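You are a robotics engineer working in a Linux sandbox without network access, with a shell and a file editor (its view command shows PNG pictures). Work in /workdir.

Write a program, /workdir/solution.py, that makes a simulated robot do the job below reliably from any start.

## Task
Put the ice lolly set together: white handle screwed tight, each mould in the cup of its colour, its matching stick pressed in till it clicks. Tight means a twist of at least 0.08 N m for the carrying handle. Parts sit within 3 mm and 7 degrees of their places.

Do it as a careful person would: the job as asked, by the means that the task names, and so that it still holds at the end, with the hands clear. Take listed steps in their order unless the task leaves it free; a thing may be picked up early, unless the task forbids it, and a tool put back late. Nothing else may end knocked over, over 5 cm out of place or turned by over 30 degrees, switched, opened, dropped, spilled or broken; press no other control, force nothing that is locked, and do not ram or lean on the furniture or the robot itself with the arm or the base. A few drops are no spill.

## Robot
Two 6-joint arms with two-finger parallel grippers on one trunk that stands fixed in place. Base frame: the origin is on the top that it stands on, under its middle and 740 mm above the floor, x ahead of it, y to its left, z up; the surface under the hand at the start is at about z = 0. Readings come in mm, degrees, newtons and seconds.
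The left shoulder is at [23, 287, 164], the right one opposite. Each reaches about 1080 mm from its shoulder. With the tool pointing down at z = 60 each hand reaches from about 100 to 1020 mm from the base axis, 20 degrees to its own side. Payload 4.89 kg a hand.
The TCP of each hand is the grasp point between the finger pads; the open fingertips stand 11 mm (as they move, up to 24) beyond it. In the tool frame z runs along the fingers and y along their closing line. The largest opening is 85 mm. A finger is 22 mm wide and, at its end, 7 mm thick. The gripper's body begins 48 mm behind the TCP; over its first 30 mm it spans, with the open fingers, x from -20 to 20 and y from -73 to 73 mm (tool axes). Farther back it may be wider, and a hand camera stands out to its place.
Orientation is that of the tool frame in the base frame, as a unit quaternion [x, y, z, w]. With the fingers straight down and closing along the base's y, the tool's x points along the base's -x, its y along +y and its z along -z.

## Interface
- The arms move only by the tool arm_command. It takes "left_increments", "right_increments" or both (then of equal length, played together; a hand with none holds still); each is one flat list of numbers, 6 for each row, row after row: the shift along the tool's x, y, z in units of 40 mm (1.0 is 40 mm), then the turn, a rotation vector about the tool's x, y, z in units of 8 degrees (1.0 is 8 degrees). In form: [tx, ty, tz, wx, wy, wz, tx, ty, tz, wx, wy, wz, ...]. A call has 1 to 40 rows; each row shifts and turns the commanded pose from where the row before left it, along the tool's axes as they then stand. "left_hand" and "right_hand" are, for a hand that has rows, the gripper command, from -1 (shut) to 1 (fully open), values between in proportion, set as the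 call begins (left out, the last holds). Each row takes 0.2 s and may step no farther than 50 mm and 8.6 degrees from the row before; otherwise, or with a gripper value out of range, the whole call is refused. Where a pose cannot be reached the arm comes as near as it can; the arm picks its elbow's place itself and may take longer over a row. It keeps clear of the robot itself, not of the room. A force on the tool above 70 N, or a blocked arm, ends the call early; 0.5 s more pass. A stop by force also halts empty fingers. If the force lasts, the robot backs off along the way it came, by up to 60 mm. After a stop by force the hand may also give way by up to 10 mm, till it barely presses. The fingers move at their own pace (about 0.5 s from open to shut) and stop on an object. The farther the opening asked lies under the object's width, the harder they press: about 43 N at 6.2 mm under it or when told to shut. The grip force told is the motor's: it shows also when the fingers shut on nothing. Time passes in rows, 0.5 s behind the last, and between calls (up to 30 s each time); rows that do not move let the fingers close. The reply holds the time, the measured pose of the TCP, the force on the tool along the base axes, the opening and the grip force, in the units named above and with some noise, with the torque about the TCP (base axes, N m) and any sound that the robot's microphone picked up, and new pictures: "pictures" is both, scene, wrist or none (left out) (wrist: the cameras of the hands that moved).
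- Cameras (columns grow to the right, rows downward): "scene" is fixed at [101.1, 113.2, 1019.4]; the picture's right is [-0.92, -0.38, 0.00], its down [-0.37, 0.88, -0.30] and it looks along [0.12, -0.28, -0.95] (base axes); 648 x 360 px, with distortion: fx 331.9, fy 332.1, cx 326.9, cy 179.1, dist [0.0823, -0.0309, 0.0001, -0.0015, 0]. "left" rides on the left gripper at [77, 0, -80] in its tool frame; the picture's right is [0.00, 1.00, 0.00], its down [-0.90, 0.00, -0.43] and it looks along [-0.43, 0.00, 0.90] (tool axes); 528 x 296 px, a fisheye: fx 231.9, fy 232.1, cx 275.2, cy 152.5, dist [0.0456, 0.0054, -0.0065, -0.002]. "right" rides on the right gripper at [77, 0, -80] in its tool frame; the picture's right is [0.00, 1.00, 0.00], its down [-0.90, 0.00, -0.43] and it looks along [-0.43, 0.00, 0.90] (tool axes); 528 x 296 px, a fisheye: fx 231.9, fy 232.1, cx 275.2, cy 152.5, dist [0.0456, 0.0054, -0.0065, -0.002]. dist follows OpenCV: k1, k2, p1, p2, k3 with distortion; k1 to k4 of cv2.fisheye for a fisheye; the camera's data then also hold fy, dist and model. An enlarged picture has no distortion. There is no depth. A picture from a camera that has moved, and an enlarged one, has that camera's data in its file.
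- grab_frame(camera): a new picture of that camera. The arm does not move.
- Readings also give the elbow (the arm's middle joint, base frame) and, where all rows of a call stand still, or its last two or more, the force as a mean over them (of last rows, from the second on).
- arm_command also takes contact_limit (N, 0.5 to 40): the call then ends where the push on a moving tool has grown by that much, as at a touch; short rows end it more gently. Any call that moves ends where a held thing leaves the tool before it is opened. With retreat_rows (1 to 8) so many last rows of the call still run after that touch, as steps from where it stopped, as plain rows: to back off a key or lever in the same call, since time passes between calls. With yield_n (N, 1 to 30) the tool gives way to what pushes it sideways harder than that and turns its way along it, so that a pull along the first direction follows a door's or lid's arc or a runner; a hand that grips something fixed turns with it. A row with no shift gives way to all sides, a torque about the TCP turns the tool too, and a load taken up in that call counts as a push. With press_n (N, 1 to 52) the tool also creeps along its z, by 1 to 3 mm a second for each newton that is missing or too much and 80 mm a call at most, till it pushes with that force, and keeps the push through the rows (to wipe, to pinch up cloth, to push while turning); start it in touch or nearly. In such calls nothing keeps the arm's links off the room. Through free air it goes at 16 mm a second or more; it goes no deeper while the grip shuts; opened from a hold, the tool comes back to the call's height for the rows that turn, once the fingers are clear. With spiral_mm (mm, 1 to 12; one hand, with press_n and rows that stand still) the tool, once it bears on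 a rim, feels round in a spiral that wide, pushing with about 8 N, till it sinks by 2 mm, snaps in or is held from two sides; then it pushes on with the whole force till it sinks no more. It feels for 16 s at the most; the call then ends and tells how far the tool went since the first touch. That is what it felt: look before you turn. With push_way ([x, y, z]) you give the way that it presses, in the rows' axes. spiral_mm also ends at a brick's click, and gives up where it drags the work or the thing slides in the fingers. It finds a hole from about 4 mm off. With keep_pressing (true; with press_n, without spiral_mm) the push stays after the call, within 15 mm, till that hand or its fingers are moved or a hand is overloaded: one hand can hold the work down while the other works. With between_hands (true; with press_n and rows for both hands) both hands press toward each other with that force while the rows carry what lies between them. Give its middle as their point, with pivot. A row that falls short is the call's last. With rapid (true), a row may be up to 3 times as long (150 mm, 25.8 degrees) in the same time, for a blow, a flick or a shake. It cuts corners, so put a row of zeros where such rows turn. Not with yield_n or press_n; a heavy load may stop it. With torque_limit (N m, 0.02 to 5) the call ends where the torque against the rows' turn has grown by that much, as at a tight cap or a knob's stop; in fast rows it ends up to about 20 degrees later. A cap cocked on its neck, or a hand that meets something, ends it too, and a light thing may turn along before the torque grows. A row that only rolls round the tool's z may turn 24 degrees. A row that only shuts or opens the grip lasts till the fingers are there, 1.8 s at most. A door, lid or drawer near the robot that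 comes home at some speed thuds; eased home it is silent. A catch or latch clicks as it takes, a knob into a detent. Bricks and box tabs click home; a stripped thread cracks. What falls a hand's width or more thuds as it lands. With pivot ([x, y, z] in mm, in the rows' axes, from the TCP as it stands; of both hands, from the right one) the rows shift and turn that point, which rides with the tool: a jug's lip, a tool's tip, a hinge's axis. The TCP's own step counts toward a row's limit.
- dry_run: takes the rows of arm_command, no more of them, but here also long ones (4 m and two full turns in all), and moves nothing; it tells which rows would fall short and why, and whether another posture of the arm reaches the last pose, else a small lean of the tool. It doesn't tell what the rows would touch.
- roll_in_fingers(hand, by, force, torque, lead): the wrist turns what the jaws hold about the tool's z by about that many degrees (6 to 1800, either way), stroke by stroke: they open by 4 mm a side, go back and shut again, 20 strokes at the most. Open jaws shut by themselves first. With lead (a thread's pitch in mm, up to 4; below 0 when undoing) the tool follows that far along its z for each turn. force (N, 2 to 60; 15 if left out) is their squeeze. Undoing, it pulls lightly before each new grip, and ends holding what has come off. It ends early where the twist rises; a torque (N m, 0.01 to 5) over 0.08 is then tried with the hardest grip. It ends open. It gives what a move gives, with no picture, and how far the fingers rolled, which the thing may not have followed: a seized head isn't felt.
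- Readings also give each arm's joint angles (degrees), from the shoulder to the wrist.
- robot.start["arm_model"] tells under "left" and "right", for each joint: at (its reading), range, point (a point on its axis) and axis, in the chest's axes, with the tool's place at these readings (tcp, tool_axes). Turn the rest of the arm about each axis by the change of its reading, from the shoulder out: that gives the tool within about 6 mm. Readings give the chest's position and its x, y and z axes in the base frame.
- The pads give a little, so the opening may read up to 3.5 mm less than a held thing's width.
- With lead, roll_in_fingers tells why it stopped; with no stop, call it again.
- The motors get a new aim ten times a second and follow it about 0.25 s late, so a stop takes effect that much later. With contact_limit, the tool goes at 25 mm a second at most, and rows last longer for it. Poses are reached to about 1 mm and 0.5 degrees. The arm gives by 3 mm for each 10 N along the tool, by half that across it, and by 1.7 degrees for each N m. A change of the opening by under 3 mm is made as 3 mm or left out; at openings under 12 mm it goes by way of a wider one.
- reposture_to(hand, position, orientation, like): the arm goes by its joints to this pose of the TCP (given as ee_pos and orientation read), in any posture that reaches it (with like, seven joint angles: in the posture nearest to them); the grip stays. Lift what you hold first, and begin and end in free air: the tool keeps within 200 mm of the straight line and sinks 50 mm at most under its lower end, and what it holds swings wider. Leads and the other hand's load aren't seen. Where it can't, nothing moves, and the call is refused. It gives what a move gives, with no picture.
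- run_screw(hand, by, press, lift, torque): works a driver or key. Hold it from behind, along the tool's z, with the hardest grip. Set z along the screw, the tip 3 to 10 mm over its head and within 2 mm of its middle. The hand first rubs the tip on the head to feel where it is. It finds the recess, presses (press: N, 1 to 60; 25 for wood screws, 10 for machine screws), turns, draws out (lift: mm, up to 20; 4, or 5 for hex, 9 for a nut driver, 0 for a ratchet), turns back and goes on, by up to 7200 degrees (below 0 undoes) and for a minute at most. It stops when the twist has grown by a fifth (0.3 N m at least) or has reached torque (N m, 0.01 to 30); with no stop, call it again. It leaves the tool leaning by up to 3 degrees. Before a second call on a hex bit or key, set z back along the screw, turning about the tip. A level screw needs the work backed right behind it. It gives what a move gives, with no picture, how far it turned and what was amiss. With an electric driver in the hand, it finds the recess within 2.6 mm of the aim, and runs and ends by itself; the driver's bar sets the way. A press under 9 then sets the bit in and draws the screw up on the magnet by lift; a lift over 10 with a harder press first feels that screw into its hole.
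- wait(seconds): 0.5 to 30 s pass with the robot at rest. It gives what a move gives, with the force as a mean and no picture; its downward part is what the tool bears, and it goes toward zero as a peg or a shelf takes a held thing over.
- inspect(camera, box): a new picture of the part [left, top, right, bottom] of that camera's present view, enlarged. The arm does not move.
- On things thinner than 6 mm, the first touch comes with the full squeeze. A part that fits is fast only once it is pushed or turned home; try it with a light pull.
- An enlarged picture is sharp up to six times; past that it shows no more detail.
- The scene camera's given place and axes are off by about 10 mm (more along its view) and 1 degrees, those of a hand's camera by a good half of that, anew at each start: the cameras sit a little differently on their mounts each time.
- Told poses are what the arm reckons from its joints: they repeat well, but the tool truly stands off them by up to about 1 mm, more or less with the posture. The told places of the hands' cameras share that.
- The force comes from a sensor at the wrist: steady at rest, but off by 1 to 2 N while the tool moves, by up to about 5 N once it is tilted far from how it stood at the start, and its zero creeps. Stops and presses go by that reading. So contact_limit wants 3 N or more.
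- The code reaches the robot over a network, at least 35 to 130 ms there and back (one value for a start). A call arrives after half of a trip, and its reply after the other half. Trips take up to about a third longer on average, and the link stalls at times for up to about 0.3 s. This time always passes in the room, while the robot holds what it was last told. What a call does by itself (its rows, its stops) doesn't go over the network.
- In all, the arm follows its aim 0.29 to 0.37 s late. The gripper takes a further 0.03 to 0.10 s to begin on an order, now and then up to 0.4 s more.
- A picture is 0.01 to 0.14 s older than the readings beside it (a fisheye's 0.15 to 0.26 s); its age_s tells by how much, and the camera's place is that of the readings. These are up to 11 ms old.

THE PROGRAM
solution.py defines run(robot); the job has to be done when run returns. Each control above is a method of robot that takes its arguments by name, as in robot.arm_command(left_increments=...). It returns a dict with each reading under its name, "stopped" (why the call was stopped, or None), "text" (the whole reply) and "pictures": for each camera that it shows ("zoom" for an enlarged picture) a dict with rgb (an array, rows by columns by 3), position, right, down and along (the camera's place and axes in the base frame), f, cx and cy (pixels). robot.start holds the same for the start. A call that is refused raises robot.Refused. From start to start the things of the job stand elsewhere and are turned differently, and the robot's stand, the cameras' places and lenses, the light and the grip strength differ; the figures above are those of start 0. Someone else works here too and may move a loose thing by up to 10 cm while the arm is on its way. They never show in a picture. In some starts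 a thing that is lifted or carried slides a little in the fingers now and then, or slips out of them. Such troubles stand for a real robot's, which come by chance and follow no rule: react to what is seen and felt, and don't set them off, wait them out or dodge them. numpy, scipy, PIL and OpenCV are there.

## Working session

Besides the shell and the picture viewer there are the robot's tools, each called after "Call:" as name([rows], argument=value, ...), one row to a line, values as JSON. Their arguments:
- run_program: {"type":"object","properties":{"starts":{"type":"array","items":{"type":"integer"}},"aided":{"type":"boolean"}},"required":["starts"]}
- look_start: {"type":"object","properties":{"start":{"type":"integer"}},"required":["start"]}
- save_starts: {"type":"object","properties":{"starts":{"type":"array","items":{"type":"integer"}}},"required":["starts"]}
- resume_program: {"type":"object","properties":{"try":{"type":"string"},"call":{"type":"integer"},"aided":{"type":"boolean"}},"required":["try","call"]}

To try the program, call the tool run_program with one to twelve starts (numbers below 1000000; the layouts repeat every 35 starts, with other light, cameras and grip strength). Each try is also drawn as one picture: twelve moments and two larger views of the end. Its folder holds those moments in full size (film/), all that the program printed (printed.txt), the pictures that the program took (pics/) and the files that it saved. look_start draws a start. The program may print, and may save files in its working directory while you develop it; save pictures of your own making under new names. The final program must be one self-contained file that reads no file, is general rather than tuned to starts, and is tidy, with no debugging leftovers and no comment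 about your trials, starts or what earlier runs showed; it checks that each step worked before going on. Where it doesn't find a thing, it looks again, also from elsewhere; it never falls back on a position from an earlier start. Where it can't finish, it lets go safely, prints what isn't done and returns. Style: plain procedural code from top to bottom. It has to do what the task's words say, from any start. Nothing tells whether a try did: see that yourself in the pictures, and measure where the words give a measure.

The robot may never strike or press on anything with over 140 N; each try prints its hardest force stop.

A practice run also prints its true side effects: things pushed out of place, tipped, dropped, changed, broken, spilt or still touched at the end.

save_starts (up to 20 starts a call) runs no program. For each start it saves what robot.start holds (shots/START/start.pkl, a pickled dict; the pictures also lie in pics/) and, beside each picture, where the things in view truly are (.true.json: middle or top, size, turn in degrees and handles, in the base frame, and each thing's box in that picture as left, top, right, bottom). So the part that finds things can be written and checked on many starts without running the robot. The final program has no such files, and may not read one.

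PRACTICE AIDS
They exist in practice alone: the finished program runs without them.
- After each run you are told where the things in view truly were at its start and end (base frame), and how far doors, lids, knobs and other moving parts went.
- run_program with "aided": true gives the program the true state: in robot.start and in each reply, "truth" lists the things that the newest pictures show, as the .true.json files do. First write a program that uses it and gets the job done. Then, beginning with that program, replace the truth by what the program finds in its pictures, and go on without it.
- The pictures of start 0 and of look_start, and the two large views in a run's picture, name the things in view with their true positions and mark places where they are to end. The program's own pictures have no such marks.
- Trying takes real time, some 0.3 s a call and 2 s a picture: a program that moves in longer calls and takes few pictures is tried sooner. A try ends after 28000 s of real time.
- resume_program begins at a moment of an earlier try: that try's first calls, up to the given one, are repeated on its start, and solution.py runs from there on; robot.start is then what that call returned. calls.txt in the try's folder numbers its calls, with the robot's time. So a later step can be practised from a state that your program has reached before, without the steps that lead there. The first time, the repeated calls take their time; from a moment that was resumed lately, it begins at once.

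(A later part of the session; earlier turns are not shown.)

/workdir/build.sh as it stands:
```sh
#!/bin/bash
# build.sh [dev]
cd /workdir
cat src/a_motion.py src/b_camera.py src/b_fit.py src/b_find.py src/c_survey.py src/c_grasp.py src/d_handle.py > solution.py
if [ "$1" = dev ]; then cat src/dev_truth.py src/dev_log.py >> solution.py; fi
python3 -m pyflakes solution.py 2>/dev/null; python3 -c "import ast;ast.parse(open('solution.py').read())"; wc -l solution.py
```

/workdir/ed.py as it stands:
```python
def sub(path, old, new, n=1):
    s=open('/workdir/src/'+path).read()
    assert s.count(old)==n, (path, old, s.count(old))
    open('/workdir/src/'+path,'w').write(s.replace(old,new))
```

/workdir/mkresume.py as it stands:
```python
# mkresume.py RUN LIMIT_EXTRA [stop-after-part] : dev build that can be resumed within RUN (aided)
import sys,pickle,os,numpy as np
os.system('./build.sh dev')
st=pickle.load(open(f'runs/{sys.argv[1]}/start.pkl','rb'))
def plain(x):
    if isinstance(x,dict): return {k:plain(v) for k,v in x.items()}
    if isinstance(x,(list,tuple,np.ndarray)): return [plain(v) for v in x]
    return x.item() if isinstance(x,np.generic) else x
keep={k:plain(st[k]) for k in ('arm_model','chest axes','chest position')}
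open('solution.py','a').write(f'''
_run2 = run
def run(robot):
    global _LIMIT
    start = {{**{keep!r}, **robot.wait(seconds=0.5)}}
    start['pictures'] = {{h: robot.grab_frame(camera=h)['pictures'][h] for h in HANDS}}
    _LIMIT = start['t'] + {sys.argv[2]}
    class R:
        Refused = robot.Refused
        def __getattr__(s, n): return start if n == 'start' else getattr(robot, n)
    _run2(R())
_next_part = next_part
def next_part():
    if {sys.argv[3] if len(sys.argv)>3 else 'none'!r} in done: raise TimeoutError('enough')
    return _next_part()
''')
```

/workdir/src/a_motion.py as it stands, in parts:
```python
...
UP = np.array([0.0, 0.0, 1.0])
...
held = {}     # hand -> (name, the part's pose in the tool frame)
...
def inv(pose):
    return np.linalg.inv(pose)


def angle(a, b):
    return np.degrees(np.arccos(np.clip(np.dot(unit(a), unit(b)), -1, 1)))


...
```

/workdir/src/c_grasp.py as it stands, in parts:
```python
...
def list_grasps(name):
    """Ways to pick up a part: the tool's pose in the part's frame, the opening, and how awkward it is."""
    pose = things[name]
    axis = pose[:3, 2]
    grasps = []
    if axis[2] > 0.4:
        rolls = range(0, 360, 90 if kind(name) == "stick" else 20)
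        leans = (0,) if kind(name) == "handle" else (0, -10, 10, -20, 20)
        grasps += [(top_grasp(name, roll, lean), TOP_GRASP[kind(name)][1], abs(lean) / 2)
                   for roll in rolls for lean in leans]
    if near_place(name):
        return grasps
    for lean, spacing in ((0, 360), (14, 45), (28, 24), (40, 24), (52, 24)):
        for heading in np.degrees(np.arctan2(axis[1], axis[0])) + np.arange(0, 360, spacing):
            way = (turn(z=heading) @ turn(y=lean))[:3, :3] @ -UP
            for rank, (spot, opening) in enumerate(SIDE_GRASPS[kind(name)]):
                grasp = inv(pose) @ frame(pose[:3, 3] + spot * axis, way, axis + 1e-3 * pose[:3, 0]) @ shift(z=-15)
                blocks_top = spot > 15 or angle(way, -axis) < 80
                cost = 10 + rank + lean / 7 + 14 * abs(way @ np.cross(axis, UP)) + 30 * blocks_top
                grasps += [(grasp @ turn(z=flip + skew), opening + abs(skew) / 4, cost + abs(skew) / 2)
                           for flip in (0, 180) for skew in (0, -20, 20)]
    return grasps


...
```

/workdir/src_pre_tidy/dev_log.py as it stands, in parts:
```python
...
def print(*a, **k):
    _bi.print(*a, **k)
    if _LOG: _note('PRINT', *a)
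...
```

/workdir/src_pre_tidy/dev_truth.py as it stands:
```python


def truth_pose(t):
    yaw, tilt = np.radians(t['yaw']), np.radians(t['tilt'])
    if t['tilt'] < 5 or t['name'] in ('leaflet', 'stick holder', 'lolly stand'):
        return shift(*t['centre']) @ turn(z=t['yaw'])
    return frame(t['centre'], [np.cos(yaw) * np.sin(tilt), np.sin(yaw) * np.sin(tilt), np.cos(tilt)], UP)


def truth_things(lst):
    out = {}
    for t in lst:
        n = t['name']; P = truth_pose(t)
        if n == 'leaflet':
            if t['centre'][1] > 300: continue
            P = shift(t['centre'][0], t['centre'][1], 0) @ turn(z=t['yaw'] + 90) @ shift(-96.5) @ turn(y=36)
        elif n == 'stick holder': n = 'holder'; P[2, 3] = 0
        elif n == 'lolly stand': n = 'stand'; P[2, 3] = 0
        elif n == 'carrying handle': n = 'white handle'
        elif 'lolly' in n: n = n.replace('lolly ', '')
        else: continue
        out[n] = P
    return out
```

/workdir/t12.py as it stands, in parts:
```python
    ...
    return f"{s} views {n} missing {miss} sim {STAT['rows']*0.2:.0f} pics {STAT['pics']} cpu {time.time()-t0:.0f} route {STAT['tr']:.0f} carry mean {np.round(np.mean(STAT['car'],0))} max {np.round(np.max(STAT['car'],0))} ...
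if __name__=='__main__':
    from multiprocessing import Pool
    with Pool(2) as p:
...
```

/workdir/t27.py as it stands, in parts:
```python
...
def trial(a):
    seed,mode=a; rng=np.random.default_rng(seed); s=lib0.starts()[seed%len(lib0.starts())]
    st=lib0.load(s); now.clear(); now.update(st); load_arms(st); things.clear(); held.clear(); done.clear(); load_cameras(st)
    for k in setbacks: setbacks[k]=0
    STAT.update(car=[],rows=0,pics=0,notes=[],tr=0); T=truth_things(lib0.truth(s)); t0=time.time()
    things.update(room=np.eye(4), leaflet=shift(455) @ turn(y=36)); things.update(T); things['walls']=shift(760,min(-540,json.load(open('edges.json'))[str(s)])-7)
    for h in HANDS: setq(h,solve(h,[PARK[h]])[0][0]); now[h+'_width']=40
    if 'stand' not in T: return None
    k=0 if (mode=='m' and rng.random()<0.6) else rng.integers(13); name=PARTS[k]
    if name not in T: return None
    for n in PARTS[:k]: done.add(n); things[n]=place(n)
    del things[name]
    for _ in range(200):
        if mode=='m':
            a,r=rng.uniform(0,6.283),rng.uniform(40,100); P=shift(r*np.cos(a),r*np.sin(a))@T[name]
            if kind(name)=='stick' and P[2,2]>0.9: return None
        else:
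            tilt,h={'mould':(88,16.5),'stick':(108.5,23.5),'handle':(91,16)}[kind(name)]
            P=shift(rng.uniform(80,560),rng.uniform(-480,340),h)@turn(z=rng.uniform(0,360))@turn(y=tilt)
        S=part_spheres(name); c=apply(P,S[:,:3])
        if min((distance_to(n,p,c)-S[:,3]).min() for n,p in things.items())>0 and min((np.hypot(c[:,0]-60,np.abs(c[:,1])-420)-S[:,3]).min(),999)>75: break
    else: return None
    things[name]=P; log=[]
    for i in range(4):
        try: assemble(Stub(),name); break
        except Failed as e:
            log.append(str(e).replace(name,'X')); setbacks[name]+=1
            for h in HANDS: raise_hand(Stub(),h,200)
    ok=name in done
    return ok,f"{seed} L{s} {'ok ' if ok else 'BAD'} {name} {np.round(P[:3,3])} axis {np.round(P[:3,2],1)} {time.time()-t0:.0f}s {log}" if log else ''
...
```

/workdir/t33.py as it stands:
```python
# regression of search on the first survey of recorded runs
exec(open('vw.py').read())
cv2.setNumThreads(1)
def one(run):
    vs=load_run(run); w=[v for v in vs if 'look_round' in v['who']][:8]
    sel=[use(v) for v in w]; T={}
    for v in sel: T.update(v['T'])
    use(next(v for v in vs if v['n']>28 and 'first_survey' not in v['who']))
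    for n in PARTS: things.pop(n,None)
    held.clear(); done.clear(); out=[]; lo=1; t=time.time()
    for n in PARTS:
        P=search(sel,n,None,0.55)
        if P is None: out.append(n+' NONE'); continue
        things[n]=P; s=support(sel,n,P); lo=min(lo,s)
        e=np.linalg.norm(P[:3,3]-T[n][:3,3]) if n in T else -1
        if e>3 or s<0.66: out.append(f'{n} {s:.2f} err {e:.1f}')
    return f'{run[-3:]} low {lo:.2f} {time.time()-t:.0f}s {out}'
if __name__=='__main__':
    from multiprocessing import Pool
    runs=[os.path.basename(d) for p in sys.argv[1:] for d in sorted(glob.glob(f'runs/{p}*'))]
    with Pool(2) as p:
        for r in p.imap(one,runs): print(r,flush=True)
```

```bash
cd /workdir; export OMP_NUM_THREADS=1 OPENBLAS_NUM_THREADS=1; sed -e "s/else rng.integers(13)/else rng.integers(1,7)/; s/'mould':(88,16.5)/'mould':(180,41)/; s/rng.uniform(80,560),rng.uniform(-480,340)/rng.uniform(120,480),rng.uniform(-380,300)/" t27.py > t34.py; timeout 500 python3 t34.py d 0 50 | cut -c1-200 | tail -12
```

```text
31 L32 BAD pink mould [144.  77.  41.] axis [-0.  0. -1.] 10s ['the X has to be taken anew', 'the X has to be taken anew', 'the X has to be taken anew', 'the X has to be taken anew']
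32 L33 ok  purple mould [ 326. -124.   41.] axis [-0.  0. -1.] 5s ['the X has to be taken anew']
33 L34 ok  purple mould [325. 238.  41.] axis [-0.  0. -1.] 9s ['the X has to be taken anew', 'the X has to be taken anew', 'the X has to be taken anew']
36 L1 BAD orange mould [263. 228.  41.] axis [-0.  0. -1.] 9s ['the X has to be taken anew', 'the X has to be taken anew', 'the X has to be taken anew', 'the X has to be taken anew']
37 L2 ok  yellow mould [ 358. -333.   41.] axis [-0. -0. -1.] 6s ['the X has to be taken anew']
38 L3 BAD green mould [ 456. -353.   41.] axis [ 0. -0. -1.] 10s ['the X has to be taken anew', 'the X has to be taken anew', 'the X has to be taken anew', 'the X has to be taken anew']
39 L5 BAD purple mould [329. 158.  41.] axis [ 0.  0. -1.] 10s ['the X has to be taken anew', 'the X has to be taken anew', 'the X has to be taken anew', 'the X has to be taken anew']
40 L6 BAD pink mould [370. 261.  41.] axis [ 0.  0. -1.] 10s ['the X has to be taken anew', 'the X has to be taken anew', 'the X has to be taken anew', 'the X has to be taken anew']
44 L10 BAD blue mould [178. 203.  41.] axis [ 0.  0. -1.] 9s ['the X has to be taken anew', 'the X has to be taken anew', 'the X has to be taken anew', 'the X has to be taken anew']
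45 L11 BAD purple mould [310. 139.  41.] axis [ 0. -0. -1.] 10s ['the X has to be taken anew', 'the X has to be taken anew', 'the X has to be taken anew', 'the X has to be taken anew']
49 L15 BAD yellow mould [ 356. -371.   41.] axis [ 0. -0. -1.] 10s ['the X has to be taken anew', 'the X has to be taken anew', 'the X has to be taken anew', 'the X has to be taken anew']
24 48
```

```bash
cd /workdir && export OMP_NUM_THREADS=1 OPENBLAS_NUM_THREADS=1; cat > t35.py <<'EOF'
src=open('t34.py').read(); exec(src[:src.index("if __name__=='__main__':\n    from")])
_cm=choose_meeting
def choose_meeting(giver):
    name,ih=held[giver]; r=_cm(giver); tool=inv(ih)
    print(giver,name,'angle',round(angle(tool[:3,2],-UP)),'tcp',np.round(tool[:3,3]),'x',np.round(tool[:3,0],1),'->',None if r is None else np.round(r[0][:3,3]))
    return r
for s in (36,38,39,33,30,29,28): trial((s,'d')); print()
EOF
python3 t35.py | uniq | head -30; sed -n '/^class Stub/,/^def one/p' t12.py | cut -c1-170 | head -50
```

```text
left orange mould angle 180 tcp [  0.   0. -29.] x [1. 0. 0.] -> None
left orange mould angle 180 tcp [  0.   0. -29.] x [ 1.  0. -0.] -> None
left orange mould angle 180 tcp [ -0.   0. -29.] x [ 1.  0. -0.] -> None
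left orange mould angle 180 tcp [ -0.   0. -29.] x [1. 0. 0.] -> None

right green mould angle 180 tcp [ -0.   0. -29.] x [1. 0. 0.] -> None
right green mould angle 180 tcp [  0.   0. -29.] x [ 1.  0. -0.] -> None

left purple mould angle 180 tcp [  0.   0. -29.] x [1. 0. 0.] -> None

left purple mould angle 180 tcp [  0.   0. -29.] x [1. 0. 0.] -> None

left yellow mould angle 180 tcp [  0.   0. -29.] x [1. 0. 0.] -> None
left yellow mould angle 180 tcp [ -0.   0. -29.] x [1. 0. 0.] -> None
left yellow mould angle 180 tcp [  0.   0. -29.] x [1. 0. 0.] -> None
left yellow mould angle 180 tcp [  0.   0. -41.] x [ 1.  0. -0.] -> None

right purple mould angle 140 tcp [-10.   0. -25.] x [ 0.8  0.  -0.6] -> [340. 160. 190.]

right pink mould angle 152 tcp [  7.   0. -27.] x [0.9 0.  0.5] -> [340. 160. 190.]

class Stub:
    class Refused(Exception): pass
def setq(hand,q):
    P=tool_at(hand,q); now[hand+'_ee_pos']=P[:3,3].tolist(); now[hand+'_orientation']=Rotation.from_matrix(P[:3,:3]).as_quat().tolist()
    now[hand+'_joint angles']=np.insert(q,2,0).tolist()
STAT={}
def follow(robot,hand,poses,rest=1,**o):
    now['stopped']=None; now['text']=''
    STAT['rows']+=len(poses)+rest+3
    for P in poses:
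        q,g=solve(hand,[P],joints(hand))
        if not g[0]: STAT['notes'].append(f'unreach {hand} {np.round(P[:3,3])} {np.round(q[0])} {[f.name for f in traceback.extract_stack()[-4:-1]]}')
        setq(hand,q[0])
        if 'contact_limit' in o and hand in held and height_over_seat(hand)<(6 if kind(held[hand][0])=='handle' else 0) and held_by_top(held[hand][1]): now['stopped']='to
    if hand+'_hand' in o: now[hand+'_width']=(o[hand+'_hand']+1)*42.5
    return now['stopped']
_grip=grip
def set_opening(robot,hand,w):
    STAT['rows']+=6
    now[hand+'_width']=w if w else STAT['w']; now[hand+'_grip_force']=0 if w else 40
    return now[hand+'_width']
def grip(robot,hand,name,pose):
    ih=inv(tool_pose(hand))@pose; spot=np.dot([0,0,10]-ih[:3,3],ih[:3,2])
    STAT['w']={'mould':35,'stick':18 if spot>0 else 4,'handle':29 if spot>25 else 14}[kind(name)]
    return _grip(robot,hand,name,pose)
def close_view(*a): STAT['pics']+=1; return None
def wide_view(*a): STAT['pics']+=1; return None
def fit(views,name,pose,*a,**k): return pose
def support(*a): return 1
def screw_tight(*a): return True
def why(hand,q,width,load):
    c,r,link=robot_spheres(hand,q[None],width,load); c=c[0]; f=link>=2; o={}
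    g=(c[:,2]-r)*np.where((link==7)|(r<7),6,1); g[~f]=999; o['table']=(g.min(),link[g.argmin()])
    for n,p in things.items():
        g=distance_to(n,p,c)-r; g[~f]=999; o[n]=(g.min(),link[g.argmin()])
    o['self']=(gap_between(c[link>=5],r[link>=5],c[link<=2],r[link<=2]),0); o['self3']=(gap_between(c[link>=6],r[link>=6],c[link==3],r[link==3]),0)
    t,tr,_=robot_spheres(OTHER[hand],joints(OTHER[hand])[None],now[OTHER[hand]+'_width'],held.get(OTHER[hand])); o['other']=(gap_between(c[f],r[f],t[0],tr),0)
    return [(k,round(float(v[0]),1),int(v[1])) for k,v in sorted(o.items(),key=lambda kv:kv[1][0])[:2]]
_plan=plan_route
def plan_route(hand,goal):
    t=time.time(); r=_plan(hand,goal); STAT['tr']=STAT.get('tr',0)+time.time()-t
    if len(r):
        q=np.vstack([between(hand,a,b,15.) for a,b in zip(r,r[1:])]); w,l=now[hand+'_width'],held.get(hand); c=gaps_to_all(hand,q,w,l).min(axis=1)
        if l: P=(tool_at(hand,q)@l[1])[:,:3,3]; STAT['car'].append([*P.max(0),len(q)*15])
        if c.min()<min(5,c[0]-1,c[-1]-1): STAT['notes'].append(f'   narrow {hand} {c.min():.0f} ends {c[0]:.0f} {c[-1]:.0f} {why(hand,q[c.argmin()],w,l)} n {len(r)}')
    else:
        a=joints(hand); w,l=now[hand+'_width'],held.get(hand)
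        STAT['notes'].append(f"  route {hand} {np.round(a)} {np.round(tool_at(hand,a)[:3,3])} {why(hand,a,w,l)} -> {np.round(goal)} {np.round(tool_at(hand,goal)[:3,3])} {
        q=between(hand,a,goal,15.); c=clearance(hand,q,w,l); STAT['notes'].append(f"     direct {np.round(c).astype(int).tolist()} {why(hand,q[c.argmin()],w,l)}")
    return r
```

```bash
cd /workdir && export OMP_NUM_THREADS=1 OPENBLAS_NUM_THREADS=1; python3 - <<'EOF'
from ed import sub
sub('c_grasp.py','''                blocks_top = spot > 15 or angle(way, -axis) < 80
                cost = 10 + rank + lean / 7 + 14 * abs(way @ np.cross(axis, UP)) + 30 * blocks_top
''','''                hard_to_pass_on = spot > 15 or not 80 < angle(way, -axis) < 160
                cost = 10 + rank + lean / 7 + 14 * abs(way @ np.cross(axis, UP)) + 30 * hard_to_pass_on
''')
EOF
timeout 560 python3 t34.py d 0 50 | cut -c1-170 | tail -12
```

```text
48 48
```

```bash
cd /workdir && export OMP_NUM_THREADS=1 OPENBLAS_NUM_THREADS=1; timeout 570 python3 t12.py > t12.out 2>&1; wc -l t12.out; cut -c1-130 t12.out | grep -v '^ ' | awk '{printf "%s | ", $0} END {print ""}' | cut -c1-1500
```

```text
46 t12.out
0 views [4, 4] missing [] sim 610 pics 74 cpu 39 route 15 carry mean [397.  40. 174. 436.] max [494. 160. 217. 660.] | 1 views [4, 4] missing ['holder'] sim 544 pics 73 cpu 29 route 10 carry mean [374. 156. 173. 361.] max [482. 296. 201. 540.] | 2 views [4, 4] missing [] sim 547 pics 73 cpu 30 route 9 carry mean [353. 149. 169. 373.] max [423. 300. 197. 585.] | 3 views [4, 4] missing [] sim 589 pics 74 cpu 32 route 12 carry mean [394. 164. 184. 430.] max [466. 346. 227. 600.] | 5 views [4, 4] missing [] sim 590 pics 74 cpu 33 route 13 carry mean [399. 124. 178. 414.] max [473. 310. 205. 615.] | 6 views [4, 4] missing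 ['holder'] sim 553 pics 72 cpu 28 route 10 carry mean [375.  97. 176. 408.] max [436. 351. 207. 795.] | 7 views [4, 4] missing ['holder'] sim 587 pics 73 cpu 31 route 11 carry mean [390.  60. 172. 420.] max [461. 253. 191. 855.] | 8 views [4, 4] missing [] sim 555 pics 73 cpu 30 route 11 carry mean [381. 129. 172. 368.] max [468. 296. 210. 615.] | 9 views [4, 4] missing [] sim 585 pics 74 cpu 31 route 10 carry mean [356. 106. 172. 375.] max [468. 240. 224. 570.] | 10 views [4, 4] missing [] sim 572 pics 74 cpu 31 route 10 carry mean [387.  81. 170. 410.] max [466. 262. 202. 555.] | 11 views [4, 4] missing [] sim 572 pics 73 cpu 32 route 12 carry mean [394.  51. 174. 403.] max [479. 271. 240. 660.] | 12 views [4, 4] missing ['holder'] sim 573 pics 73 cpu 29 route 11 carry mean [343. 120. 174. 430.] max [428. 303. 210. 630.] | 13 views [4, 4] missing ['yellow mould
```

```bash
cd /workdir && grep -c views t12.out; grep -v views t12.out | cut -c1-150; awk 'length>120 {print FILENAME": "FNR": "length}' src/[a-d]_*.py; ./build.sh dev; rm -rf src_024; cp -r src src_024
```

```text
35
       tight blue stick [  84. -207.   23.] right lean 40 spot -28 open 24.0 self 95 [('blue stick', 9.7, 6), ('holder', 14.9, 6)]
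       tight pink stick [ 154. -222.   24.] right lean 40 spot -28 open 24.0 self 149 [('pink stick', 7.0, 6), ('holder', 14.7, 6)]
       tight yellow stick [ 162. -265.   24.] right lean 14 spot -28 open 29.0 self 27 [('yellow stick', 8.1, 6), ('holder', 15.5, 6)]
       tight orange stick [  91. -263.   24.] right lean 40 spot -20 open 24.0 self 23 [('orange stick', 6.8, 6), ('purple stick', 19.5, 6)]
       tight white handle [153. 297.  16.] left lean 14 spot 12 open 32.0 self 22 [('pink mould', 4.9, 6), ('white handle', 8.8, 6)]
       tight green stick [ 119. -246.   24.] right lean 14 spot -28 open 29.0 self 16 [('holder', 6.0, 6), ('green stick', 8.3, 6)]
       tight orange stick [ 163. -272.   24.] right lean 40 spot -28 open 24.0 self 107 [('orange stick', 8.6, 6), ('holder', 19.1, 6)]
       tight orange stick [ 115. -189.   24.] right lean 40 spot -28 open 24.0 self 132 [('orange stick', 7.6, 6), ('holder', 23.5, 6)]
       tight blue stick [ 158. -281.   24.] right lean 28 spot -28 open 24.0 self 24 [('blue stick', 9.7, 6), ('holder', 10.8, 6)]
       tight green stick [ 131. -297.   24.] right lean 52 spot -28 open 24.0 self 64 [('green stick', 6.6, 6), ('holder', 12.4, 6)]
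       tight green stick [ 124. -276.   24.] right lean 28 spot -20 open 29.0 self 45 [('green stick', 1.3, 6), ('holder', 7.9, 6)]
1623 solution.py
```

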